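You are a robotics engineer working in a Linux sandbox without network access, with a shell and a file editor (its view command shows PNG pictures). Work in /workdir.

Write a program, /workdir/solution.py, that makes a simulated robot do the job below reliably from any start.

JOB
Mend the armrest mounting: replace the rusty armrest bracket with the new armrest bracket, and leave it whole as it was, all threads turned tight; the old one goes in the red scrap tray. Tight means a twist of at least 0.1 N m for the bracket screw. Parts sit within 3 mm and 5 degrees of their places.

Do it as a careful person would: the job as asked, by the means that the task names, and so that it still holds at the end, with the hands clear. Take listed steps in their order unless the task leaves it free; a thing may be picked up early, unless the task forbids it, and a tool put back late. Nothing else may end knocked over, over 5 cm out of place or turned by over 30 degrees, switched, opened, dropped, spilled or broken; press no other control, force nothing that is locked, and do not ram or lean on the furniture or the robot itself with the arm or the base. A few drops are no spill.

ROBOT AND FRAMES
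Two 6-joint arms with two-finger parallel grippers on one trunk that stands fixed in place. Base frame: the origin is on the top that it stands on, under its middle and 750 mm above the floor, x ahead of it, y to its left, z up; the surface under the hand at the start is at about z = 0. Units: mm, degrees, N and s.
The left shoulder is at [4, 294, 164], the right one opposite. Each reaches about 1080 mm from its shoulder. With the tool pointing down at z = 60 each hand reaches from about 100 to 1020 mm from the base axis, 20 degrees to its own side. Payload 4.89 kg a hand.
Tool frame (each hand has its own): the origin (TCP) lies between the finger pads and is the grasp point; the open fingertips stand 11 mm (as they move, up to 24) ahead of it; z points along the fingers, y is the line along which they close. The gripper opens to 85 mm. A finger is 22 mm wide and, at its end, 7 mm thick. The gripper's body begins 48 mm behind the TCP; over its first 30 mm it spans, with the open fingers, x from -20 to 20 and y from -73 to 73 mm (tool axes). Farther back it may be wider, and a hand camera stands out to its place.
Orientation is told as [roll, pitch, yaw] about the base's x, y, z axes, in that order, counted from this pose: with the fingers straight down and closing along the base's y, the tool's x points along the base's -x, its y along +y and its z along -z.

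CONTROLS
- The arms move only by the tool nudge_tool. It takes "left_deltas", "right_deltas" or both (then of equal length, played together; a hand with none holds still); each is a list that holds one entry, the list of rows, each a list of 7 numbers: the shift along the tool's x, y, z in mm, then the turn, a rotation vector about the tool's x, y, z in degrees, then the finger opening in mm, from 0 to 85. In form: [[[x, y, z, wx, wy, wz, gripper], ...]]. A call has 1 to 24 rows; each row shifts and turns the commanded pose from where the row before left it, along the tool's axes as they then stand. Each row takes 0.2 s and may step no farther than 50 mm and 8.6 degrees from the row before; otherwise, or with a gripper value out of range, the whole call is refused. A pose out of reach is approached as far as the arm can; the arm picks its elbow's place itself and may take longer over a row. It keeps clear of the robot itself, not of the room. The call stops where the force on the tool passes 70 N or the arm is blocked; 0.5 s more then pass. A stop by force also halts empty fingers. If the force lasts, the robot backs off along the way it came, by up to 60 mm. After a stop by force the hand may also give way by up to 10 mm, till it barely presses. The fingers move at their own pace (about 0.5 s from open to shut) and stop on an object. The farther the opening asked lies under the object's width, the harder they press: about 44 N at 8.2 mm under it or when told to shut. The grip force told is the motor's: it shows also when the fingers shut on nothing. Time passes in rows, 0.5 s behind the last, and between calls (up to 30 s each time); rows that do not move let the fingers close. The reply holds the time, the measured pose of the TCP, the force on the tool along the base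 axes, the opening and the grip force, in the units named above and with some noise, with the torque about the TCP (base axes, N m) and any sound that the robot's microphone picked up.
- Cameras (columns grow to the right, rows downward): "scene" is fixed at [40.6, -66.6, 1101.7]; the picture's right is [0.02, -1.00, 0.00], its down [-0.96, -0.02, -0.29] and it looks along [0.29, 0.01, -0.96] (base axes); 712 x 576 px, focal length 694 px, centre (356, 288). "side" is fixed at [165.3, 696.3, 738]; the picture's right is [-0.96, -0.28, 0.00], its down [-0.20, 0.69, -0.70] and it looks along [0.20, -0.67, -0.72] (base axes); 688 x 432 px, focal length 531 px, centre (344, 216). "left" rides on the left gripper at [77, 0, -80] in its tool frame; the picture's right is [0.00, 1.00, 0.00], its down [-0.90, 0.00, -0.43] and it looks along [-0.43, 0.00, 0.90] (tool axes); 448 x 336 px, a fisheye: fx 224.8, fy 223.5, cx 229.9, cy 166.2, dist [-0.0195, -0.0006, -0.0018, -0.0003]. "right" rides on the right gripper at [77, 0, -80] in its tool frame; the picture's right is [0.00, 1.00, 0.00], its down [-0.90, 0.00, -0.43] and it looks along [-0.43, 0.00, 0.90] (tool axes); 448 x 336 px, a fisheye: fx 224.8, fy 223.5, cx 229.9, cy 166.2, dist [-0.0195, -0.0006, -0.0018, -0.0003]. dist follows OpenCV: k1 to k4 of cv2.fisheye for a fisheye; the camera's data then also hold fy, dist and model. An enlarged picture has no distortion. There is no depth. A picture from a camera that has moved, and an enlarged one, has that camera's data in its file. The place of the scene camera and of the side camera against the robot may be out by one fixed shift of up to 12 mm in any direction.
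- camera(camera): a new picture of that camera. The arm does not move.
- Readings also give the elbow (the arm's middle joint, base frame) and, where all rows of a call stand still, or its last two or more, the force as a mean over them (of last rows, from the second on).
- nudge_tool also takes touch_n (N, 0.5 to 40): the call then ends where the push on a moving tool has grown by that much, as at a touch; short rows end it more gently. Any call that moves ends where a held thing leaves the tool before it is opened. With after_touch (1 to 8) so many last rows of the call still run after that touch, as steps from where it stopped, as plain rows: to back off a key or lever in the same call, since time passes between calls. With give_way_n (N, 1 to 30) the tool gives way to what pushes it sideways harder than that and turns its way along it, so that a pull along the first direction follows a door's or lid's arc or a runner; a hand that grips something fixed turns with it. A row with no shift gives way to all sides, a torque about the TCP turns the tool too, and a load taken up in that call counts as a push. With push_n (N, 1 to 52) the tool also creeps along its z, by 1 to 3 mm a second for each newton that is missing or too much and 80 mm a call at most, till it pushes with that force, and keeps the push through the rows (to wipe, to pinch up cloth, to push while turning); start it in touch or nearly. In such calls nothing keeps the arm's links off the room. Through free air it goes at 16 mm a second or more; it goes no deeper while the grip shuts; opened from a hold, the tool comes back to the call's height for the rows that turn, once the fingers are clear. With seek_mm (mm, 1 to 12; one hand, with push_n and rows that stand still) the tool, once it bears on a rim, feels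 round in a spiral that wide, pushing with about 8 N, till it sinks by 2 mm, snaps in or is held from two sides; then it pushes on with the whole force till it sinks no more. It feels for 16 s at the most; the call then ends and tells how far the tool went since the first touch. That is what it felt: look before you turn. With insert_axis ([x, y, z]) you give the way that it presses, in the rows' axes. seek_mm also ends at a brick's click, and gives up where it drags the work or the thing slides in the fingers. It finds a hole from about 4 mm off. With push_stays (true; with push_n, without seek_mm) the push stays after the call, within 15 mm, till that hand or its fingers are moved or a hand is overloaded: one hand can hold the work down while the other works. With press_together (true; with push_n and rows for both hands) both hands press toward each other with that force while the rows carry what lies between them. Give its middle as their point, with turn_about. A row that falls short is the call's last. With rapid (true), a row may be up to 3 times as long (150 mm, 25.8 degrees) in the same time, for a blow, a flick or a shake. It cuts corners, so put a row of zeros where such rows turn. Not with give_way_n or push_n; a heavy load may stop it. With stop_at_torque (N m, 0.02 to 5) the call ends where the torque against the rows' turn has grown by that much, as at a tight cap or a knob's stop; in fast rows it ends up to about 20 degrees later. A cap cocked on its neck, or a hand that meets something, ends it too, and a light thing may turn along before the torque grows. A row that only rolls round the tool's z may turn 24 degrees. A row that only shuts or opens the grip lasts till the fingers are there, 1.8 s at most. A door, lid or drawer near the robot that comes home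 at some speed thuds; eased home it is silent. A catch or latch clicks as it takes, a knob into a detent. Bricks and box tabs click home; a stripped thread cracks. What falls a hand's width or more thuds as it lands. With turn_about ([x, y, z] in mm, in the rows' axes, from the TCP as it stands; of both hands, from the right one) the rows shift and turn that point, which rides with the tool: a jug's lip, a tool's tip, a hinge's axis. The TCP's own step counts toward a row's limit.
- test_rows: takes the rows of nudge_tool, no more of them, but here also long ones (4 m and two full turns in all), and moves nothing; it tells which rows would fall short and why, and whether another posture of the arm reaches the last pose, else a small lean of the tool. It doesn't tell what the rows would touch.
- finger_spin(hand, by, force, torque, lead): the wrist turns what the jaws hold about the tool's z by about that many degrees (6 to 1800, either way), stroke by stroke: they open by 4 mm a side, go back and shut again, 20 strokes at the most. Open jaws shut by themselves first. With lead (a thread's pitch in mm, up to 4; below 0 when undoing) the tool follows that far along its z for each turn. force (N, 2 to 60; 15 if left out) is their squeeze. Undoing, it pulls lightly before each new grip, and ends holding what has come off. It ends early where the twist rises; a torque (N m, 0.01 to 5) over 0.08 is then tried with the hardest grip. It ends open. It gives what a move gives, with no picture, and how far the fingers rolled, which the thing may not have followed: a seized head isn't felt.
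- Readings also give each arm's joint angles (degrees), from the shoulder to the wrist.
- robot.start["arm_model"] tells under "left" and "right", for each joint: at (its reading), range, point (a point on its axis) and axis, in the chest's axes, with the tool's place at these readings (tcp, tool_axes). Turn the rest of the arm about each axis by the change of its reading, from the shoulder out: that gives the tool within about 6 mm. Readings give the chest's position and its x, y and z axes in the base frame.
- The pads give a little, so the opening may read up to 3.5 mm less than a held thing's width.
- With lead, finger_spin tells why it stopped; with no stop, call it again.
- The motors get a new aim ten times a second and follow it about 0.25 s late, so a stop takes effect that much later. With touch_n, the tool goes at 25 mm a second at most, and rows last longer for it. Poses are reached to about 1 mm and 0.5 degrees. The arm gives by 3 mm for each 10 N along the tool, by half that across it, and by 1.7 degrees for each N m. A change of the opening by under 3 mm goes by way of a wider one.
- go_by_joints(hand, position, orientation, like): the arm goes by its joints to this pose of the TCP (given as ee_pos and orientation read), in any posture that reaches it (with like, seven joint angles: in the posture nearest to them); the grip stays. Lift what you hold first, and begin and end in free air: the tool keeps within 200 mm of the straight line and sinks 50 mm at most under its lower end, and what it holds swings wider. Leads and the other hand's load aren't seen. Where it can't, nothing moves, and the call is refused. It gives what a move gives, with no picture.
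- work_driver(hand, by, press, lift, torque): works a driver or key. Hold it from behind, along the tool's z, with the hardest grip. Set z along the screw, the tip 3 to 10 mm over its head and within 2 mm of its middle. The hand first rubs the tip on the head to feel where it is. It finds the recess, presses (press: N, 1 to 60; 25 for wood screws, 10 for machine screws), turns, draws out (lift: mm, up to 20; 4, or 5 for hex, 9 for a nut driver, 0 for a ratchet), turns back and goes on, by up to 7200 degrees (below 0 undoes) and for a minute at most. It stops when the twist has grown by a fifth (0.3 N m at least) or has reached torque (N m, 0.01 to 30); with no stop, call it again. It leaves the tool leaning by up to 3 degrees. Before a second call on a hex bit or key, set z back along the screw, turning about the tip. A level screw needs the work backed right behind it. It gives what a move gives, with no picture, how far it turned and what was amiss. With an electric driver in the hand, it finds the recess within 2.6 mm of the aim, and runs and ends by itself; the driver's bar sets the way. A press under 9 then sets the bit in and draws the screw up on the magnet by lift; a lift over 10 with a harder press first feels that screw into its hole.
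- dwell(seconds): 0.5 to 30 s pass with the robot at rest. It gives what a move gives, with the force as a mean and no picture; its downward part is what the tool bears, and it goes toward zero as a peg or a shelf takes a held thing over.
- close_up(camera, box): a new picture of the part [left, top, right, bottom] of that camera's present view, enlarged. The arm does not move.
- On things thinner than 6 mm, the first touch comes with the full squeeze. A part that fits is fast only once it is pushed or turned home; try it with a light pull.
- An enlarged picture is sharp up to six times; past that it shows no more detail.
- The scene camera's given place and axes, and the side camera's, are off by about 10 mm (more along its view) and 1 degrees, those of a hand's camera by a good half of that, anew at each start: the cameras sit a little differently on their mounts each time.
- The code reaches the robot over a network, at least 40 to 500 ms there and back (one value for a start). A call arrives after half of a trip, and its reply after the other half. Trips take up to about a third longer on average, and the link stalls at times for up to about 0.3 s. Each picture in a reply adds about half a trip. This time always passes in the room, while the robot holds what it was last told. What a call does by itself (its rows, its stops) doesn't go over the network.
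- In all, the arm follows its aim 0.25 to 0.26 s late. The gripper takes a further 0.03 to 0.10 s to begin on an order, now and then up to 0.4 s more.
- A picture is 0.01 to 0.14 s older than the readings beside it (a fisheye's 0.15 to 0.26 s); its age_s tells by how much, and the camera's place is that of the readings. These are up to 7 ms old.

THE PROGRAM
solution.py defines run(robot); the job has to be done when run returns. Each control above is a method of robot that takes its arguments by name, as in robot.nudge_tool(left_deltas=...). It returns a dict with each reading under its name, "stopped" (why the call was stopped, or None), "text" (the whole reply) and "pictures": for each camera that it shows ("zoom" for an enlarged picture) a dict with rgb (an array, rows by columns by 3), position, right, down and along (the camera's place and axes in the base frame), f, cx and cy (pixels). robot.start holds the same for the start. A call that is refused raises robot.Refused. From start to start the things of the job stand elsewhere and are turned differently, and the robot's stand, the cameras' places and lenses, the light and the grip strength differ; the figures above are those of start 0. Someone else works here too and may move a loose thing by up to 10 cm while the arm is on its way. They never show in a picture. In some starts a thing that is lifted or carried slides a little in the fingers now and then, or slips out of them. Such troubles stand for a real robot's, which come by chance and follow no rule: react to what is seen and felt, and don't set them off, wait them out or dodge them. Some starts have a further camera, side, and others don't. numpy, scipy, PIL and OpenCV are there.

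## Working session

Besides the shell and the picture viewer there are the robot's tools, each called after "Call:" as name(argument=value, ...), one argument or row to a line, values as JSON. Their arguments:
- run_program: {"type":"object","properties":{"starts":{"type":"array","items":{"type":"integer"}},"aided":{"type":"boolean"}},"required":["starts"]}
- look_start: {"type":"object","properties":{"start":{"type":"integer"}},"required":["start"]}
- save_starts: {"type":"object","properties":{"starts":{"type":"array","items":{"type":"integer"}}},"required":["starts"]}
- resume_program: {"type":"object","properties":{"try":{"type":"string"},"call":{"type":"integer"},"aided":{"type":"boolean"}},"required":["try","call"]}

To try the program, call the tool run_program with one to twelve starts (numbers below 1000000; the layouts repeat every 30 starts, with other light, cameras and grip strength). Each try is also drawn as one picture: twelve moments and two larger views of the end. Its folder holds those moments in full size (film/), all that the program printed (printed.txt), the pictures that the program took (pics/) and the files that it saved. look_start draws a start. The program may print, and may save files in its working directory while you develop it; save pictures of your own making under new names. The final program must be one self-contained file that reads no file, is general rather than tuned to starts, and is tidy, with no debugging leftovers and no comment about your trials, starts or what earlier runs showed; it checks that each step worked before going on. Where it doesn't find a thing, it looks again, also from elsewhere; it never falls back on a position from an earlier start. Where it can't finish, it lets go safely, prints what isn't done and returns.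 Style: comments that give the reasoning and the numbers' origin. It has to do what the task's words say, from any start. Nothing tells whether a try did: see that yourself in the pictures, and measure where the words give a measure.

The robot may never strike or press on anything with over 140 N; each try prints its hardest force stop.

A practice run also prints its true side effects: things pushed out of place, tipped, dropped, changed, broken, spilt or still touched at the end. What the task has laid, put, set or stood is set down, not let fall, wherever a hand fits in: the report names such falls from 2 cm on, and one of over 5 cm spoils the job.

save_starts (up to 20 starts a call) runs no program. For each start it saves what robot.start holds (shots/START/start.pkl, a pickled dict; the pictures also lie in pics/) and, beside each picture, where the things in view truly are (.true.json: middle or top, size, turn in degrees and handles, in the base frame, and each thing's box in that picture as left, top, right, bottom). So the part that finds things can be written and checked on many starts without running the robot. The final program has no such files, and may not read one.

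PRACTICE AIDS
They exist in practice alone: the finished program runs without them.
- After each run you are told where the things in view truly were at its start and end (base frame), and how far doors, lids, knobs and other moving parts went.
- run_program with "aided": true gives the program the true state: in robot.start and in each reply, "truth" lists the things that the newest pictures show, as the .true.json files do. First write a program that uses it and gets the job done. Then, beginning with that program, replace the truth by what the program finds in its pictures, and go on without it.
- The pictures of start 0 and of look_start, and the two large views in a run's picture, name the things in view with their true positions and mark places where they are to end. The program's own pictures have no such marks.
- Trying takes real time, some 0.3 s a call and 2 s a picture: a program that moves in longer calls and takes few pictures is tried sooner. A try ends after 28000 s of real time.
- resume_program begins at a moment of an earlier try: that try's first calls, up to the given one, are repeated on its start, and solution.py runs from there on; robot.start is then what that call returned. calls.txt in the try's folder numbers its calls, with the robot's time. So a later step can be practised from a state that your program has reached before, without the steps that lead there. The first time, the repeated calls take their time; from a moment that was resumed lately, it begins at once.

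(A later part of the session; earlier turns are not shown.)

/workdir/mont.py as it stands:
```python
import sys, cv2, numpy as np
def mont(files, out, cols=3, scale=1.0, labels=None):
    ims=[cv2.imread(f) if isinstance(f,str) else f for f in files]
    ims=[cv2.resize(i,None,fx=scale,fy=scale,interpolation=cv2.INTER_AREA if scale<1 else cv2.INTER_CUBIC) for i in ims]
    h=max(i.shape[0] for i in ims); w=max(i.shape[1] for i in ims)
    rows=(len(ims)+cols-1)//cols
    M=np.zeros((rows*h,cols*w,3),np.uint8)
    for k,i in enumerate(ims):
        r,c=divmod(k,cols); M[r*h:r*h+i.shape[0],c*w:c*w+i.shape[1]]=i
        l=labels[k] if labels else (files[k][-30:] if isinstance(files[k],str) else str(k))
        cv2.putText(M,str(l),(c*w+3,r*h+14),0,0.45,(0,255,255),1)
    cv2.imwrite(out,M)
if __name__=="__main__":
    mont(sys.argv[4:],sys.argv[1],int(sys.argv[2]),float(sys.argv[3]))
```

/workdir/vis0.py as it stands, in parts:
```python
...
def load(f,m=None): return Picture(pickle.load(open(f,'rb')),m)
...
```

```bash
cd /workdir; sed -e 's/stopped in row \([0-9]*\).*/row \1/' -e 's/ T \[/T[/' -e "s/'size.*'yaw'/yaw/" runs/014_start0/printed.txt | grep -v "^STOP\|^   > row" | cut -c1-150
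```

```text
grip t 57.5 [262.6, 429.1, 206.8] [-0.1, -0.2, 15.0] F [0.1, -0.3, 0.4]T[0.01, 0.02, 0.01] gap 42.2 43.5 stop: None
lift t 61.1 [262.9, 428.4, 408.7] [-0.1, -0.2, 15.0] F [-1.2, -0.4, -3.2]T[0.0, 0.01, 0.01] gap 42.2 43.7 stop: None
aim err [ 2.  1. -4.]
touch t 75.9 [340.0, -93.2, 283.4] [0.2, 0.0, -0.1] F [0.2, -0.1, -3.1]T[-0.02, 0.01, 0.0] gap 42.2 43.9 stop: row 7
push t 78.9 [340.8, -94.3, 286.9] [-0.8, -0.2, -0.1] F [0.6, -0.8, 12.2]T[-0.18, -0.24, 0.0] gap 42.2 43.6 stop: None
push t 81.9 [339.8, -93.8, 287.2] [-0.3, 0.0, -0.1] F [-1.9, -0.8, 10.0]T[-0.22, 0.13, 0.03] gap 42.2 43.6 stop: None
push t 84.9 [340.5, -93.7, 287.5] [-0.4, -0.1, -0.1] F [-0.5, -1.5, 10.1]T[-0.18, 0.1, -0.01] gap 42.2 43.1 stop: None
   screws [([339.0, -95.0, 78.0], 0)]
aim err [ 2.  1. -4.]
touch t 96.4 [408.8, -93.4, 283.8] [0.3, -0.2, -0.1] F [-0.4, 0.0, -3.7]T[-0.01, 0.04, 0.01] gap 42.2 43.1 stop: row 7
push t 99.4 [407.7, -94.3, 284.7] [-0.3, 0.3, -0.2] F [-2.3, 0.2, 11.8]T[0.09, 0.39, -0.02] gap 42.2 43.7 stop: None
push t 102.4 [407.8, -94.2, 286.5] [-0.4, 0.0, -0.2] F [-0.7, -0.2, 8.6]T[-0.01, 0.24, 0.0] gap 42.2 42.9 stop: None
push t 105.4 [407.8, -94.2, 286.5] [-0.4, 0.0, -0.2] F [-0.7, -0.2, 8.1]T[-0.02, 0.2, -0.01] gap 42.2 43.3 stop: None
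   screws [([405.0, -95.0, 78.0], 0)]
aim err [ 2. -1. -4.]
touch t 117.4 [472.9, -94.9, 282.5] [-0.1, 0.1, -0.2] F [0.0, 0.2, -3.0]T[0.0, -0.04, 0.01] gap 42.2 42.5 stop: row 9
push t 120.4 [473.4, -94.9, 285.3] [-0.1, 0.0, -0.2] F [-0.1, 0.7, 11.5]T[0.15, 0.1, -0.02] gap 42.2 43.1 stop: None
push t 123.4 [472.9, -94.7, 287.5] [-0.3, -0.1, -0.2] F [0.3, 0.8, 9.2]T[0.04, 0.01, -0.03] gap 42.2 43.5 stop: None
push t 126.4 [473.6, -94.9, 287.3] [-0.2, 0.1, -0.2] F [0.1, 1.2, 9.4]T[0.12, 0.15, 0.0] gap 42.2 42.9 stop: None
   screws [([471.0, -95.0, 78.0], 0)]
driver back t 141.4 [263.1, 429.4, 210.7] [-0.4, -0.4, 15.1] F [0.4, -1.2, -2.1]T[-0.24, -0.09, 0.01] gap 42.2 43.4 stop: row 18
{'name': 'electric cross screwdriver', 'centre': [265.0, 430.0, 159.0], yaw: 15.0, 'tilt': 1, 'foot_top_z': [91.0, 227.0]}
grip t 164.6 [339.5, -94.9, 103.1] [-0.1, 0.3, 0.2] F [-0.5, 0.5, 0.1]T[0.0, 0.0, 0.02] gap 10.7 43.8 stop: None
   screws [([464.0, 56.0, 26.0], 0)]
in t 174.6 [465.2, 54.7, 37.0] [0.1, 0.2, 0.2] F [-0.3, 0.6, 0.1]T[-0.06, -0.01, -0.01] gap 10.7 44.0 stop: row 9
grip t 187.2 [404.3, -95.1, 102.2] [0.2, 0.0, -0.3] F [0.8, 0.0, 0.2]T[0.0, -0.03, 0.03] gap 10.0 44.2 stop: None
   screws [([466.0, 90.0, 27.0], 0)]
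in t 198.2 [464.9, 91.2, 36.2] [0.4, 0.1, 0.2] F [0.5, -0.5, -0.7]T[-0.01, 0.01, -0.02] gap 10.0 43.8 stop: row 10
grip t 211.9 [470.3, -95.5, 101.5] [0.4, 0.2, -0.2] F [-0.7, 1.8, -0.6]T[0.04, 0.0, 0.01] gap 10.9 44.1 stop: None
   screws [([466.0, 123.0, 28.0], 3)]
in t 223.0 [465.4, 123.2, 36.2] [0.0, 0.0, 0.0] F [0.3, 0.5, 0.8]T[0.01, 0.0, -0.03] gap 10.9 43.9 stop: row 10
   screws [([465.0, 55.0, 12.0], 0), ([466.0, 91.0, 12.0], 0), ([466.0, 124.0, 12.0], 0)]
rusty grip t 242.9 [404.2, -33.7, 102.3] [0.2, -0.2, 90.3] F [-2.3, 0.3, 3.2]T[0.12, 0.13, -0.08] gap 48.1 43.8 stop: None
 t 244.9 [404.9, -32.9, 130.2] [0.2, 0.2, 90.3] F [0.0, -0.4, -4.9]T[0.19, 0.01, -0.02] gap 48.1 43.7 stop: None
 t 246.7 [404.3, -35.2, 178.2] [0.1, 0.2, 90.4] F [0.4, -0.4, -4.4]T[0.18, 0.01, 0.03] gap 48.1 43.7 stop: None
{'name': 'rusty armrest bracket', 'centre': [404.0, -71.0, 152.0], yaw: -90.0, 'tilt': 4, 'foot_top_z': [127.0, 178.0]}
tray t 257.0 [242.5, 291.5, 54.8] [-0.1, 0.1, 89.9] F [0.5, 0.8, -4.9]T[0.19, 0.01, 0.0] gap 48.1 43.9 stop: None
{'name': 'rusty armrest bracket', 'centre': [242.0, 254.0, 21.0], yaw: -90.0, 'tilt': 9, 'foot_top_z': [-8.0, 50.0]}
new grip t 290.7 [313.6, 123.9, 60.5] [0.4, -0.2, 74.9] F [-2.0, 1.7, -0.6]T[-0.12, -0.15, -0.02] gap 48.2 44.3 stop: None
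 t 299.5 [404.1, -34.5, 121.8] [0.0, -0.3, 89.8] F [0.0, -0.2, -4.0]T[0.19, -0.02, -0.01] gap 48.2 43.8 stop: None
{'name': 'armrest bracket', 'centre': [404.0, -71.0, 98.0], yaw: -90.0, 'tilt': 0, 'foot_top_z': [77.0, 120.0]}
on pins t 302.7 [405.8, -33.8, 102.2] [0.4, 0.2, 89.7] F [1.3, -0.2, -2.4]T[0.17, -0.01, -0.02] gap 48.2 44.1 stop: row 12
{'name': 'armrest bracket', 'centre': [405.0, -70.0, 79.0], yaw: -90.0, 'tilt': 0, 'foot_top_z': [58.0, 100.0]}
grip t 322.2 [465.2, 55.5, 36.9] [0.1, 0.1, -0.2] F [-0.5, -0.3, 0.3]T[-0.03, -0.01, -0.01] gap 10.8 43.8 stop: None
   screws []
in t 331.3 [339.4, -95.2, 123.6] [0.2, 0.1, -0.1] F [0.9, 2.4, 6.4]T[0.04, 0.03, -0.03] gap 0.0 33.7 stop: row 2
grip t 344.1 [464.8, 89.9, 37.2] [0.0, 0.2, 0.0] F [-0.3, 0.3, -0.5]T[-0.01, 0.0, 0.0] gap 10.5 43.9 stop: None
   screws [([406.0, -95.0, 92.0], 1)]
in t 355.8 [406.0, -94.8, 99.3] [0.0, 0.3, 0.0] F [0.6, 0.2, 0.4]T[-0.02, -0.05, 0.03] gap 10.5 43.8 stop: None
spin t 374.3 [405.2, -94.9, 94.8] [-0.2, 0.4, -10.0] F [0.3, -0.2, 0.0]T[0.0, -0.02, -0.03] gap 0.1 36.0 stop: the grip shut on nothing
   > fingers rolled: 190.0
   > strokes: 2
   > stopped: the grip shut on nothing
grip t 387.3 [464.5, 124.5, 37.3] [-0.2, -0.2, -0.1] F [1.4, 1.1, 0.6]T[-0.04, 0.0, 0.02] gap 10.8 43.4 stop: None
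   screws [([472.0, -95.0, 92.0], 1)]
in t 399.2 [470.3, -95.5, 103.3] [0.3, 0.1, -0.1] F [-0.5, 0.1, 1.1]T[0.02, 0.0, -0.01] gap 10.8 43.8 stop: row 10
   screws [([465.0, 52.0, 15.0], 55), ([472.0, -95.0, 78.0], 0)]
grip t 418.4 [262.8, 428.9, 207.1] [0.0, 0.0, 15.1] F [0.4, 0.8, 0.8]T[-0.04, 0.04, -0.02] gap 42.0 43.4 stop: None
lift t 422.2 [262.3, 430.3, 410.7] [0.0, 0.0, 15.0] F [-0.1, 0.7, -3.2]T[-0.04, 0.03, -0.03] gap 42.0 44.1 stop: None
fork t 438.7 [420.2, 40.6, 330.4] [1.3, -80.2, 43.8] F [-0.5, 0.2, -0.4]T[0.0, -0.01, 0.0] gap 85.2 0.0 stop: None
[-5.0]
bar t 445.6 [435.7, 25.3, 329.3] [-1.0, -79.9, 46.0] F [-0.8, 0.2, 0.2]T[0.02, 0.03, -0.02] gap 85.2 0.0 stop: None
 t 445.6 [420.0, 40.0, 429.7] [-0.3, 0.3, 44.9] F [-0.4, 0.5, -3.4]T[-0.03, 0.03, 0.01] gap 42.0 43.8 stop: None
   > heard: click
[5.0]
bar t 447.6 [434.6, 24.0, 330.0] [-1.0, -79.9, 46.0] F [0.3, 0.0, 0.0]T[-0.01, 0.01, -0.01] gap 85.2 0.0 stop: None
 t 447.6 [420.0, 40.0, 429.7] [-0.3, 0.3, 44.9] F [-0.6, 0.6, -2.9]T[-0.02, 0.0, -0.03] gap 42.0 43.7 stop: None
[5.0]
aim err [ 3.  1. -3.]
touch t 466.4 [340.9, -92.9, 283.0] [-0.3, 0.4, 0.2] F [-0.4, 0.2, -3.3]T[-0.02, 0.05, 0.0] gap 42.0 43.5 stop: None
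push t 469.5 [341.0, -93.3, 225.9] [-0.3, 0.4, 0.2] F [-0.1, -0.2, -3.3]T[0.02, -0.04, 0.01] gap 42.0 43.4 stop: None
push t 472.5 [341.6, -93.1, 215.8] [-0.2, -0.1, 0.2] F [1.5, 2.1, 8.2]T[0.2, -0.14, 0.04] gap 42.0 43.7 stop: None
push t 475.5 [341.6, -93.2, 215.7] [-0.1, -0.1, 0.3] F [1.1, 1.9, 7.5]T[0.25, -0.15, 0.05] gap 42.0 44.0 stop: None
   screws []
aim err [ 3.  0. -3.]
touch t 489.0 [407.6, -94.9, 283.3] [0.0, 0.0, 0.3] F [0.5, -0.3, -3.2]T[0.01, 0.03, 0.01] gap 42.0 43.9 stop: None
push t 492.0 [407.7, -95.3, 224.9] [0.0, 0.0, 0.3] F [0.0, -0.6, -4.1]T[0.0, 0.01, -0.03] gap 42.0 43.6 stop: None
push t 495.0 [408.9, -94.7, 205.4] [0.6, -0.5, -0.1] F [0.8, 1.6, 9.2]T[0.43, -0.06, 0.01] gap 42.0 43.8 stop: None
push t 498.0 [408.7, -95.0, 205.4] [0.7, -0.8, -0.1] F [1.1, 2.6, 8.8]T[0.4, -0.25, 0.0] gap 42.0 44.0 stop: None
   screws []
aim err [ 4.  0. -4.]
touch t 510.5 [476.2, -94.3, 288.4] [0.1, 0.0, -0.1] F [-0.6, 0.1, -2.3]T[0.0, 0.02, -0.01] gap 42.0 43.6 stop: row 8
push t 513.5 [475.9, -94.5, 287.3] [0.0, -0.3, -0.1] F [-0.7, 0.5, 9.3]T[0.01, 0.06, 0.02] gap 42.0 44.1 stop: None
push t 516.5 [476.3, -94.4, 287.3] [0.0, -0.4, -0.1] F [0.2, 1.7, 10.2]T[0.15, -0.04, 0.03] gap 42.0 43.6 stop: None
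push t 519.5 [476.7, -94.0, 287.3] [0.0, -0.4, -0.1] F [0.2, 1.2, 9.0]T[0.03, -0.08, 0.03] gap 42.0 43.8 stop: None
   screws [([474.0, -94.0, 78.0], 0)]
fork t 535.5 [421.6, 39.5, 330.8] [-0.1, -80.0, 45.4] F [-0.2, -0.5, -0.4]T[-0.05, 0.0, -0.05] gap 85.2 0.0 stop: None
[5.0]
bar t 542.6 [405.0, 55.3, 329.9] [0.1, -80.0, 44.7] F [0.2, -0.9, -0.3]T[-0.03, -0.02, -0.01] gap 85.2 0.5 stop: None
 t 542.6 [420.4, 39.9, 430.3] [0.1, -0.4, 45.0] F [-0.3, 1.1, -3.5]T[0.07, 0.08, 0.02] gap 42.0 43.3 stop: None
   > heard: click
[-5.0]
bar t 544.4 [405.0, 55.2, 330.0] [0.0, -80.0, 44.8] F [1.3, 0.3, 0.3]T[0.03, 0.01, 0.0] gap 85.2 0.1 stop: None
 t 544.4 [420.3, 39.9, 430.4] [0.0, -0.4, 45.0] F [-1.0, 1.1, -4.3]T[0.05, 0.05, 0.01] gap 42.0 44.3 stop: None
[-5.0]
driver back t 562.8 [263.4, 428.1, 214.3] [-0.1, -0.6, 15.1] F [2.1, -0.2, -2.1]T[0.02, -0.4, -0.04] gap 42.0 43.6 stop: row 17
{'name': 'electric cross screwdriver', 'centre': [265.0, 429.0, 159.0], yaw: 15.0, 'tilt': 1, 'foot_top_z': [92.0, 226.0]}
{'name': 'screw cover', 'centre': [420.0, -253.0, 79.0], yaw: -80.0, 'tilt': 0, 'foot_top_z': [70.0, 87.0]}
cover on t 596.6 [405.8, -95.0, 116.6] [-0.1, -0.6, 0.1] F [-0.9, 0.7, 1.1]T[-0.01, -0.01, -0.02] gap 31.5 44.1 stop: row 4
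```

```bash
cd /workdir/runs/014_start0; python3 ../../mont.py ../../v/a.png 6 0.7 rusty_held.png tray_full.png pins.png pins90.png new_above.png new_held.png new_on.png in0_a.png in0_b.png in1_a.png in1_b.png screws_loose.png; python3 - <<'E'
import pickle
for n in ['new_on','in0_a','in0_b','in1_a','in1_b']:
    p=pickle.load(open(n+'.pkl','rb')); print(n,p['last']['t'],p['last']['left_ee_pos'],[(t['name'],t['centre'],t['yaw']) for t in p['truth'] if 'centre' in t and 'yaw' in t and t['name'] in('typist seat','armrest bracket','bracket screw')])
E
awk '$2>309 && $2<333' calls.txt | tr '\n' ';'; ls film
```

```text
new_on 311.7 [450.0, -95.7, 180.3] [('armrest bracket', [405.0, -70.0, 79.0], -90.0), ('armrest bracket', [405.0, -430.0, 79.0], 90.0), ('bracket screw', [465.0, 55.0, 12.0], 179.0), ('bracket screw', [466.0, 91.0, 12.0], -75.0), ('typist seat', [405.0, -250.0, 43.0], -90.0)]
in0_a 318.2 [465.8, 56.5, 59.9] [('armrest bracket', [405.0, -70.0, 79.0], -90.0), ('armrest bracket', [405.0, -430.0, 79.0], 90.0), ('bracket screw', [465.0, 55.0, 12.0], 179.0), ('bracket screw', [466.0, 91.0, 12.0], -75.0), ('typist seat', [405.0, -250.0, 43.0], -90.0)]
in0_b 330.2 [339.6, -94.6, 122.3] [('armrest bracket', [359.0, -127.0, 80.0], -81.0), ('armrest bracket', [418.0, -482.0, 79.0], 99.0), ('typist seat', [389.0, -305.0, 43.0], -81.0)]
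in1_a 340.1 [464.5, 90.4, 59.1] [('armrest bracket', [359.0, -127.0, 79.0], -80.0), ('armrest bracket', [418.0, -482.0, 79.0], 99.0), ('bracket screw', [466.0, 91.0, 12.0], -75.0), ('bracket screw', [466.0, 125.0, 12.0], -159.0)]
in1_b 353.0 [404.6, -94.8, 118.0] [('armrest bracket', [359.0, -127.0, 79.0], -80.0), ('armrest bracket', [418.0, -482.0, 79.0], 99.0), ('bracket screw', [406.0, -95.0, 92.0], -75.0), ('typist seat', [389.0, -305.0, 43.0], -81.0)]
271 309.3 s nudge_tool;272 310.1 s nudge_tool;273 310.9 s nudge_tool;274 311.7 s nudge_tool;275 311.8 s close_up;276 312.7 s nudge_tool;277 314.1 s nudge_tool;278 315.7 s nudge_tool;279 316.5 s nudge_tool;280 317.3 s nudge_tool;281 318.2 s nudge_tool;282 318.3 s close_up;283 319.6 s nudge_tool;284 320.4 s nudge_tool;285 321.2 s nudge_tool;286 322.2 s nudge_tool;287 324.0 s nudge_tool;288 324.8 s nudge_tool;289 326.8 s nudge_tool;290 327.8 s nudge_tool;291 328.6 s nudge_tool;292 329.4 s nudge_tool;293 330.2 s nudge_tool;294 330.3 s close_up;295 331.3 s nudge_tool;296 332.7 s nudge_tool;00_0s.png
01_25s.png
02_61s.png
03_85s.png
04_108s.png
05_135s.png
06_187s.png
07_236s.png
08_293s.png
09_374s.png
10_517s.png
11_602s.png
```

View /workdir/v/a.png

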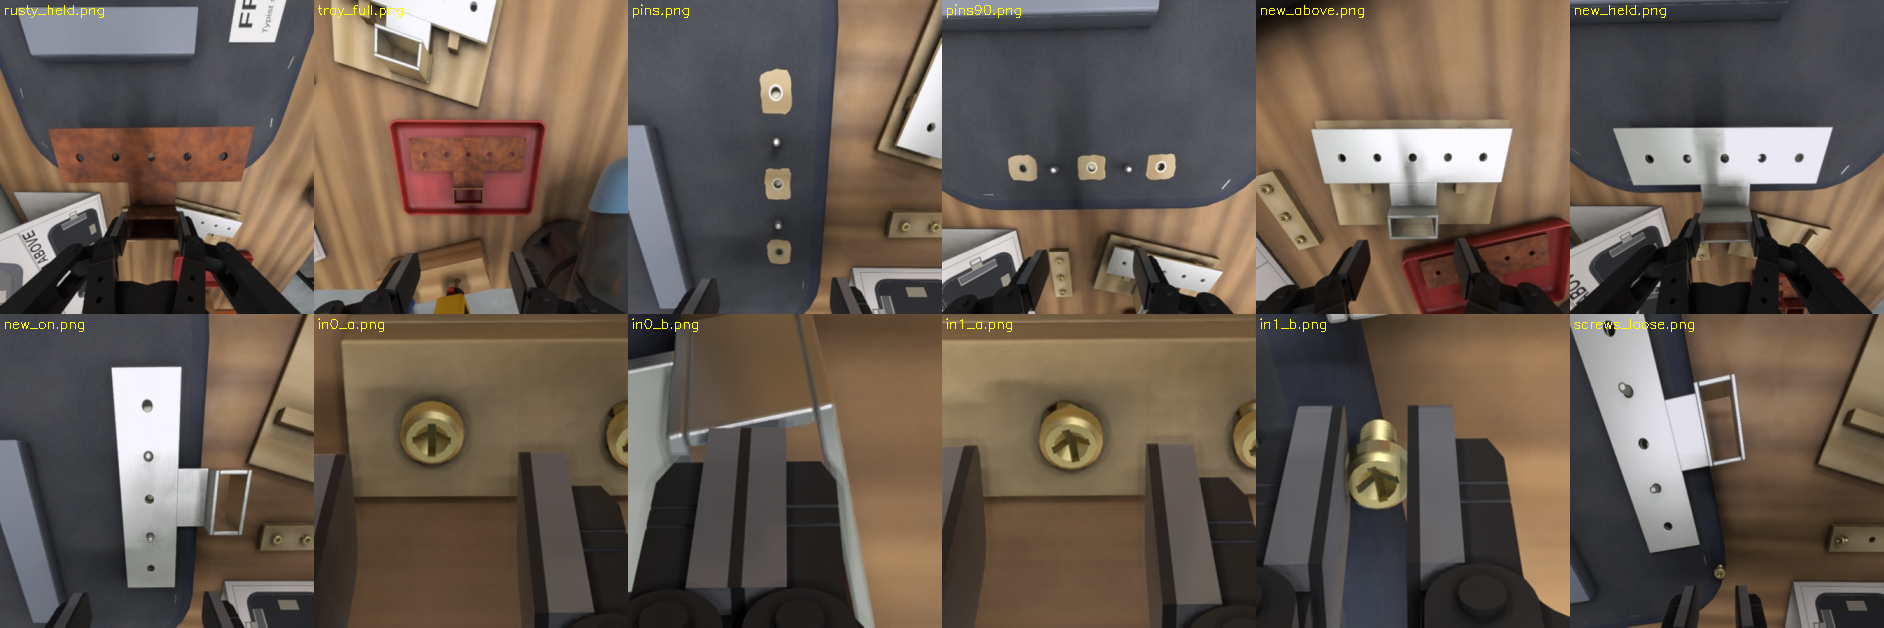

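```bash
cd /workdir; ls; ls runs; cat lib0.py; cat e2.py
```

```text
M.pkl
e1.py
e2.py
lib0.py
mont.py
pics
runs
shots
solution.py
start0
t1.py
t2.py
t3.py
v
vis0.py
003_start7
004_start0
005_start0
006_start0
007_start0
008_start0
009_start0
010_start0
011_start0
012_start13
012_start15
012_start2
012_start8
013_start0
014_start0
import numpy as np, cv2, pickle
from scipy.spatial.transform import Rotation as Rot
R0=np.diag([-1.,1.,-1.])
def rpy(r,p,y): return Rot.from_euler('xyz',[r,p,y],degrees=True).as_matrix()@R0
def down(y): return rpy(0,0,y)
class Bot:
    def __init__(s,robot):
        s.r=robot; s.last=robot.start; s.gap={h:85. for h in('left','right')}; s.n=0; s.log=[]
        for h in s.gap:
            s.gap[h]=0. if robot.start[h+'_gripper_force']>5 else min(85.,robot.start[h+'_finger_gap'])
        s.truth=robot.start.get('truth')
    def call(s,name,**k):
        r=getattr(s.r,name)(**k)
        if 'left_ee_pos' in r: s.last=r
        if r.get('truth'): s.truth=r['truth']
        return r
    def pose(s,h): return np.array(s.last[h+'_ee_pos']),rpy(*s.last[h+'_orientation'])
    def st(s,h,tag=''):
        l=s.last; print(tag,'t',l['t'],l[h+'_ee_pos'],l[h+'_orientation'],'F',l[h+'_wrist_force'],'T',l[h+'_ft_torque'],'gap',l[h+'_finger_gap'],l[h+'_gripper_force'],'stop:',l['stopped'])
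    def extra(s,r):
        for l in r['text'].split('\n'):
            if not l.startswith(('t:','left_','right_','chest','left joints','right joints')): print('   >',l)
    def rows(s,h,p,R,step=40,astep=8):
        p0,Ra=s.pose(h); p=p0 if p is None else np.array(p,float); R=Ra if R is None else R
        w=Rot.from_matrix(Ra.T@R).as_rotvec(degrees=True)
        n=max(1,int(np.ceil(max(np.linalg.norm(p-p0)/step,np.linalg.norm(w)/astep))))
        out=[]
        for k in range(n):
            Rk=Ra@Rot.from_rotvec(w*k/n,degrees=True).as_matrix()
            out.append([*map(float,Rk.T@(p-p0)/n),*map(float,w/n),float(s.gap[h])])
        return out
    def move(s,h,p=None,R=None,gap=None,step=40,astep=8,**k):
        if gap is not None: s.gap[h]=gap
        rows=s.rows(h,p,R,step,astep)
        for i in range(0,len(rows),24):
            r=s.call('nudge_tool',**{h+'_deltas':[rows[i:i+24]]},**k)
            if r['stopped']: print('STOP',r['stopped']); break
        return r
    def rel(s,h,d,**k):
        p,R=s.pose(h); rows=[[*map(float,R.T@np.array(d,float)/k.get('n',1)),0,0,0,s.gap[h]]]*k.pop('n',1)
        return s.call('nudge_tool',**{h+'_deltas':[rows]},**k)
    def grip(s,h,g,n=1):
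        s.gap[h]=g; return s.call('nudge_tool',**{h+'_deltas':[[[0,0,0,0,0,0,g]]*n]})
    def save(s,name,p):
        cv2.imwrite(name+'.png',p['rgb'][...,::-1]); pickle.dump(dict(p,last={k:v for k,v in s.last.items() if k!='pictures'},truth=s.truth),open(name+'.pkl','wb'))
    def cam(s,c,name):
        r=s.call('camera',camera=c); p=r['pictures'][c]; s.save(name,p); return p
    def zoom(s,c,box,name):
        r=s.call('close_up',camera=c,box=[int(b) for b in box]); p=r['pictures']['zoom']; s.save(name,p); return p
    def thing(s,name,near=None):
        c=[t for t in s.truth if t['name']==name]
        if near is not None: c.sort(key=lambda t:np.linalg.norm(np.array(t['centre'][:2])-near[:2]))
        return c[0]
    def hand_cam(s,h):
        p,R=s.pose(h); return p+R@[77,0,-80],R@np.array([[0,1,0],[-.9024,0,-.4308],[-.4308,0,.9024]]).T
    def zoom_at(s,h,P,half,name):
        c,A=s.hand_cam(h); q=A.T@(np.array(P,float)-c); th=np.arctan2(np.hypot(q[0],q[1]),q[2]); th*=1-.0195*th*th
        d=q[:2]/max(1e-9,np.hypot(q[0],q[1]))*th*224.5+[229.9,166.2]
        return s.zoom(h,[max(0,d[0]-half),max(0,d[1]-half),min(447,d[0]+half),min(335,d[1]+half)],name)
    def goto(s,h,p,R=None,n=2,**k):
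        s.move(h,p,R,**k)
        for i in range(n):
            q,Q=s.pose(h)
            if np.linalg.norm(q-p)<.4: break
            s.move(h,p,R)
def look_pose(target,dist,azim,elev):
    """hand pose whose camera looks at target from azim (direction of view) and elev below level"""
    a,e=np.radians([azim,elev]); al=np.array([np.cos(a)*np.cos(e),np.sin(a)*np.cos(e),-np.sin(e)])
    R=rpy(0,-(64.5-elev),azim)
    c=np.array(target,float)-dist*al
    return c-R@[77,0,-80],R
L='left'; Rt='right'
def upd(b):
    if not hasattr(b,'T'): b.T={}
    for t in b.truth or []:
        if 'centre' in t and (t['name']!='armrest bracket' or t['centre'][1]>-200) and (t['name']!='screw cover' or t['centre'][1]>-290): b.T[t['name'][:32]]=t
def look(b,P,half,name,h=L):
    b.grip(h,b.gap[h]); b.zoom_at(h,P,half,name); upd(b)
def scr(b): print('   screws',[(t['centre'],t['tilt']) for t in b.truth if t['name']=='bracket screw'])
def over(b,p,R,z,**k):
    q,Q=b.pose(L); b.move(L,[q[0],q[1],max(z,q[2])],step=30); b.move(L,[p[0],p[1],max(z,q[2])],R,**k); b.goto(L,np.array(p,float),R,step=30)
def take_driver(b,D,yaw,tag):
    over(b,[D[0],D[1],260],down(yaw),300,gap=65); b.goto(L,np.array([D[0],D[1],207.]),down(yaw),step=15)
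    b.grip(L,0); b.st(L,'grip'); b.move(L,[D[0],D[1],290],step=10); b.move(L,[D[0],D[1],410]); b.st(L,'lift')
    look(b,b.pose(L)[0]-[0,0,190],38,tag+'_tip_air'); look(b,b.pose(L)[0]-[0,0,98],70,tag+'_bar')
def put_driver(b,D,yaw,tag):
    over(b,[D[0],D[1],290],down(yaw),410); look(b,[D[0],D[1],75],38,tag+'_stand')
    r=b.move(L,[D[0],D[1],200],down(yaw),step=5,touch_n=6); b.st(L,'driver back')
    b.grip(L,65); b.move(L,[D[0],D[1],300],step=20); look(b,[D[0],D[1],200],70,tag+'_back'); print(b.T['electric cross screwdriver'])

def piv(b): return np.array([t['pivot'] for t in b.truth if 'shaft' in t['name']][0])
def bar(b): return [t['now'] for t in b.truth if 'way bar' in t['name']]
def drive(b,P,top,tag,first):
    over(b,[P[0],P[1],top+205+8],down(0),410 if first else 310); look(b,[P[0],P[1],82],38,tag+'_aim')
    e=np.array([P[0],P[1],top+4])-piv(b); print('aim err',e)
    b.goto(L,b.pose(L)[0]+e,down(0))
    b.move(L,b.pose(L)[0]-[0,0,12],step=1,touch_n=3); b.st(L,'touch')
    for i in range(3):
        r=b.call('nudge_tool',left_deltas=[[[0,0,0,0,0,0,0]]*12],push_n=12); b.st(L,'push'); b.extra(r)
    b.rel(L,[0,0,15]); look(b,[P[0],P[1],82],38,tag+'_done'); scr(b)
def switch(b,sign,tag):
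    B=np.array([420,40,330.]); over(b,B+[0,0,100],down(45),430)
    R=rpy(0,-80,45); a=R[:,2]
    b.move(Rt,B-a*120+[60,-60,0],R,gap=85); b.move(Rt,B-a*120,R); b.goto(Rt,B,R,step=20); b.st(Rt,'fork')
    look(b,B,70,tag+'_0'); look(b,B,90,tag+'_r',Rt); print(bar(b))
    y=down(45)[:,1]
    for i in range(2):
        r=b.move(Rt,B-sign*y*21,R,step=1,touch_n=6); b.st(Rt,'bar'); b.st(L); b.extra(r); look(b,B,70,tag+'_%d'%(i+1)); print(bar(b))
    b.move(Rt,B,R); b.move(Rt,B-a*120,R); b.move(Rt,[480,-480,400],down(0))
def carry_screw(b,A,za,B,zb,tag):
    over(b,[A[0],A[1],za+22],down(0),150,gap=25); look(b,[A[0],A[1],za-19],38,tag+'_a')
    b.goto(L,np.array([A[0],A[1],za]),down(0),step=8); b.grip(L,0); b.st(L,'grip'); b.rel(L,[0,0,20],n=4) if 0 else b.move(L,[A[0],A[1],za+25],step=5)
    over(b,[B[0],B[1],zb+15],down(0),150); look(b,[B[0],B[1],zb-15],38,tag+'_b'); scr(b)
    b.move(L,[B[0],B[1],zb-4],down(0),step=2,touch_n=3); b.st(L,'in')
def run(robot):
    b=Bot(robot); upd(b)
    X,Y=405,-95; D=[263,429]; dy=15; K=[465,90]
    b.move(Rt,[480,-480,400],down(0),step=50)
    V=[(0,64.5,330,0),(0,64.5,190,0),(-80,64.5,210,45),(-80,85,210,-45),(0,45,230,50),(80,64.5,210,-45),(80,85,300,0)]
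    for k,(az,el,d,side) in enumerate(V):
        p,R=look_pose([*K,12],d,az,el); p=p+R[:,1]*side
        b.move(L,p,R,step=50); look(b,[*K,12],13000/d+8,'c%d'%k)
    over(b,[X,Y,150],down(0),200,gap=50)
    b.move(L,[X,Y,101],down(0),step=10); b.grip(L,0)
    b.move(L,[X,Y,150],down(0),step=10); look(b,[X-30,Y,135],130,'cover_held')
    b.move(L,[X+40,Y-110,150],down(0)); b.move(L,[X+40,Y-110,102],down(0),step=15)
    b.move(L,[X+40,Y-110,85],down(0),step=2,touch_n=4); b.grip(L,50); b.rel(L,[0,0,40])
    over(b,[X+45,Y,180],down(0),180); look(b,[X,Y,75],110,'screws')
    take_driver(b,D,dy,'d1')
    for k,u in enumerate((-66,0,66)): drive(b,[X+u,Y],79,'undo%d'%k,k==0)
    put_driver(b,D,dy,'d1')
    over(b,[X+45,Y,180],down(0),300); look(b,[X,Y,75],110,'screws_out')
    for k,u in enumerate((-66,0,66)):
        carry_screw(b,[X+u,Y],102.5,[K[0],K[1]+34*(k-1)],37,'out%d'%k); b.grip(L,22); b.rel(L,[0,0,30])
    over(b,[K[0],K[1],150],down(0),150,gap=70); look(b,[*K,12],70,'block_full'); scr(b)
    over(b,[X,Y+61,140],down(90),180,gap=66); look(b,[X,Y+10,75],135,'rusty_above')
    b.goto(L,np.array([X,Y+61,103.]),down(90),step=10); b.grip(L,0); b.st(L,'rusty grip')
    b.move(L,[X,Y+61,130],step=4); b.st(L); b.move(L,[X,Y+61,180]); look(b,[X,Y+5,152],160,'rusty_held'); b.st(L); print(b.T['rusty armrest bracket'])
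    over(b,[243,256+36,70],down(90),180); b.move(L,[243,256+36,40],step=2,touch_n=4); b.st(L,'tray'); b.grip(L,66); b.rel(L,[0,0,45])
    over(b,[243,256+36,220],down(90),220); look(b,[243,256,10],130,'tray_full'); print(b.T['rusty armrest bracket'])
    over(b,[X+45,Y,180],down(0),220); look(b,[X,Y,75],110,'pins')
    over(b,[X,Y+61,150],down(90),180); look(b,[X,Y,75],135,'pins90')
    N=np.array([304,89.])+36*np.array([np.cos(np.radians(75)),np.sin(np.radians(75))])
    over(b,[*N,110],down(75),180); look(b,[304,80,33],135,'new_above')
    b.goto(L,np.array([*N,61.]),down(75),step=10); b.grip(L,0); b.st(L,'new grip')
    b.move(L,[*N,90],step=5); b.move(L,[*N,160]); over(b,[X,Y+61,122],down(90),160); look(b,[X,Y+5,95],160,'new_held'); b.st(L); print(b.T['armrest bracket'])
    b.move(L,[X,Y+61,98],down(90),step=2,touch_n=5); b.st(L,'on pins'); b.grip(L,66); b.rel(L,[0,0,45])
    over(b,[X+45,Y,180],down(0),180); look(b,[X,Y,75],110,'new_on'); print(b.T['armrest bracket'])
    for k,u in enumerate((-66,0,66)):
        carry_screw(b,[K[0],K[1]+34*(k-1)],37.5,[X+u,Y],103,'in%d'%k)
        if k==1: r=b.call('finger_spin',hand=L,by=360,lead=1.0,force=15); b.st(L,'spin'); b.extra(r)
        b.grip(L,22); b.rel(L,[0,0,30])
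    over(b,[X+45,Y,180],down(0),180); look(b,[X,Y,75],110,'screws_loose'); scr(b)
    take_driver(b,D,dy,'d2')
    switch(b,1,'sw1')
    for k,u in enumerate((-66,0,66)): drive(b,[X+u,Y],85,'do%d'%k,k==0)
    switch(b,-1,'sw2')
    put_driver(b,D,dy,'d2')
    over(b,[X+45,Y,180],down(0),300); look(b,[X,Y,75],110,'screws_tight')
    over(b,[X+85,Y-110,180],down(0),180,gap=50); look(b,[X+40,Y-110,87],120,'cover_lying'); C=b.T['screw cover']; print(C)
    over(b,[*C['centre'][:2],110],down(C['yaw']+90),150); b.goto(L,np.array([*C['centre'][:2],96.]),down(C['yaw']+90),step=5); b.grip(L,0)
    over(b,[X,Y,120],down(0),140); look(b,[X-30,Y,105],130,'cover_held2')
    b.move(L,[X,Y,95],down(0),step=2,touch_n=5); b.st(L,'cover on'); b.grip(L,50); b.rel(L,[0,0,45])
    over(b,[X+45,Y,200],down(0),200); look(b,[X,Y,85],110,'end')
```

```bash
cd /workdir; cat vis0.py; cat t1.py; cat mont.py; ls runs/014_start0 | head -150 | tr '\n' ' '
```

```text
import numpy as np, cv2, pickle
from scipy.spatial.transform import Rotation as Rot
from scipy.optimize import least_squares
from scipy import ndimage as ndi
OFF=0.5
class Picture:
    def __init__(s,raw,mount=None):
        s.raw=raw; s.rgb=np.asarray(raw['rgb'],np.float32)
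        u,_,vt=np.linalg.svd(np.column_stack([raw['right'],raw['down'],raw['along']]))
        s.A0=u@vt; s.C0=np.array(raw['position'],float); s.set(np.zeros(6) if mount is None else mount)
    def set(s,m):
        s.C=s.C0+s.A0@m[:3]; s.A=s.A0@Rot.from_rotvec(m[3:],degrees=True).as_matrix(); return s
    def pix(s,P):
        q=(np.asarray(P,float)-s.C)@s.A; r=s.raw
        if r.get('model')=='fisheye':
            n=np.hypot(q[...,0],q[...,1])+1e-9; t=np.arctan2(n,q[...,2])
            k=t*(1+sum(d*t**(2*i+2) for i,d in enumerate(r['dist'])))/n
        else: k=1/np.maximum(q[...,2],1e-3)
        return np.stack([q[...,0]*k*r['f']+r['cx']-OFF,q[...,1]*k*r.get('fy',r['f'])+r['cy']-OFF],-1)
    def sample(s,P):
        u=s.pix(P).astype(np.float32)
        return cv2.remap(s.rgb,u[...,0],u[...,1],cv2.INTER_LINEAR,borderValue=(np.nan,)*3)
    def ortho(s,c,half,res,yaw=0):
        hx,hy=(half,half) if np.isscalar(half) else half
        a,b=np.meshgrid(np.arange(-hx,hx+1e-6,res),np.arange(-hy,hy+1e-6,res),indexing='ij')
        P=np.stack([a,b,0*a],-1)@Rot.from_euler('z',yaw,degrees=True).as_matrix().T+c
        return s.sample(P),P
    def hit(s,uv,z):
        r=s.raw; uv=np.asarray(uv,float)+OFF
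        d=np.stack([(uv[...,0]-r['cx'])/r['f'],(uv[...,1]-r['cy'])/r['f'],np.ones(uv.shape[:-1])],-1)@s.A.T
        return s.C+d*((z-s.C[2])/d[...,2])[...,None]
def load(f,m=None): return Picture(pickle.load(open(f,'rb')),m)
def u8(o): return np.ascontiguousarray(np.clip(np.nan_to_num(o),0,255).astype('u1')[...,::-1])
from vis0 import *
import vis0
def corners(p):
    g=cv2.GaussianBlur(p.rgb.mean(2),(0,0),.7); th=(np.percentile(g,95)+np.median(g))/2
    cs,_=cv2.findContours((g>th).astype('u1'),cv2.RETR_EXTERNAL,cv2.CHAIN_APPROX_NONE)
    c=max(cs,key=cv2.contourArea); q=cv2.approxPolyDP(c,8,True)[:,0].astype(float)
    if len(q)!=4: return None
    L=[]
    for i in range(4):
        a,b=q[i],q[(i+1)%4]; d=(b-a)/np.linalg.norm(b-a); n=np.array([-d[1],d[0]])
        t=np.linspace(.1,.9,40)[:,None]*(b-a)+a; o=np.arange(-5,5.01,.25)
        P=t[:,None]+o[None,:,None]*n; v=ndi.map_coordinates(g,[P[...,1],P[...,0]],order=1); gr=np.abs(np.diff(v,axis=1))**2
        e=(gr*(o[1:]+o[:-1])/2).sum(1)/gr.sum(1); pts=t+e[:,None]*n
        m=pts.mean(0); nn=np.linalg.svd(pts-m)[2][1]; L.append((nn,nn@m))
    return np.array([np.linalg.solve([L[i][0],L[i-1][0]],[L[i][1],L[i-1][1]]) for i in range(4)])
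M={}
for s in (2,8,13,15):
  for off in (0,.5):
    vis0.OFF=off
    obs=[]
    for k in range(7):
        p=load(f'runs/012_start{s}/c{k}.pkl'); q=corners(p)
        if q is None: continue
        W=p.hit(q,70); 
        if not 3000<cv2.contourArea(W[:,:2].astype('f4'))<5000: continue
        d=W-W.mean(0); o=np.argsort(np.arctan2(d[:,1],d[:,0])); obs.append((p,q[o],W[o]))
    def res(x):
        P=np.c_[x[6:14].reshape(4,2),np.full(4,x[14])]
        return np.concatenate([((p.set(x[:6]).pix(P)-q)/p.raw['f']*np.linalg.norm(P.mean(0)-p.C)).ravel() for p,q,_ in obs])
    r=least_squares(res,np.r_[np.zeros(6),obs[0][2][:,:2].ravel(),70])
    sd=np.sqrt(np.diag(np.linalg.inv(r.jac.T@r.jac)))*r.fun.std()
    print(s,off,len(obs),'mount',r.x[:6].round(2),'sd',sd[:6].round(2),'rms',r.fun.std().round(3),'z',r.x[14].round(2),r.x[6:14].round(1))
    M[s]=r.x[:6]
pickle.dump(M,open('M.pkl','wb'))
import sys, cv2, numpy as np
def mont(files, out, cols=3, scale=1.0, labels=None):
    ims=[cv2.imread(f) if isinstance(f,str) else f for f in files]
    ims=[cv2.resize(i,None,fx=scale,fy=scale,interpolation=cv2.INTER_AREA if scale<1 else cv2.INTER_CUBIC) for i in ims]
    h=max(i.shape[0] for i in ims); w=max(i.shape[1] for i in ims)
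    rows=(len(ims)+cols-1)//cols
    M=np.zeros((rows*h,cols*w,3),np.uint8)
    for k,i in enumerate(ims):
        r,c=divmod(k,cols); M[r*h:r*h+i.shape[0],c*w:c*w+i.shape[1]]=i
        l=labels[k] if labels else (files[k][-30:] if isinstance(files[k],str) else str(k))
        cv2.putText(M,str(l),(c*w+3,r*h+14),0,0.45,(0,255,255),1)
    cv2.imwrite(out,M)
if __name__=="__main__":
    mont(sys.argv[4:],sys.argv[1],int(sys.argv[2]),float(sys.argv[3]))
block_full.pkl block_full.png c0.pkl c0.png c1.pkl c1.png c2.pkl c2.png c3.pkl c3.png c4.pkl c4.png c5.pkl c5.png c6.pkl c6.png calls.txt cover_held.pkl cover_held.png cover_held2.pkl cover_held2.png cover_lying.pkl cover_lying.png d1_back.pkl d1_back.png d1_bar.pkl d1_bar.png d1_stand.pkl d1_stand.png d1_tip_air.pkl d1_tip_air.png d2_back.pkl d2_back.png d2_bar.pkl d2_bar.png d2_stand.pkl d2_stand.png d2_tip_air.pkl d2_tip_air.png do0_aim.pkl do0_aim.png do0_done.pkl do0_done.png do1_aim.pkl do1_aim.png do1_done.pkl do1_done.png do2_aim.pkl do2_aim.png do2_done.pkl do2_done.png end.pkl end.png film film.png in0_a.pkl in0_a.png in0_b.pkl in0_b.png in1_a.pkl in1_a.png in1_b.pkl in1_b.png in2_a.pkl in2_a.png in2_b.pkl in2_b.png new_above.pkl new_above.png new_held.pkl new_held.png new_on.pkl new_on.png out0_a.pkl out0_a.png out0_b.pkl out0_b.png out1_a.pkl out1_a.png out1_b.pkl out1_b.png out2_a.pkl out2_a.png out2_b.pkl out2_b.png pics pins.pkl pins.png pins90.pkl pins90.png printed.txt rusty_above.pkl rusty_above.png rusty_held.pkl rusty_held.png screws.pkl screws.png screws_loose.pkl screws_loose.png screws_out.pkl screws_out.png screws_tight.pkl screws_tight.png solution.py sw1_0.pkl sw1_0.png sw1_1.pkl sw1_1.png sw1_2.pkl sw1_2.png sw1_r.pkl sw1_r.png sw2_0.pkl sw2_0.png sw2_1.pkl sw2_1.png sw2_2.pkl sw2_2.png sw2_r.pkl sw2_r.png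 tray_full.pkl tray_full.png undo0_aim.pkl undo0_aim.png undo0_done.pkl undo0_done.png undo1_aim.pkl undo1_aim.png undo1_done.pkl undo1_done.png undo2_aim.pkl undo2_aim.png undo2_done.pkl undo2_done.png 
```

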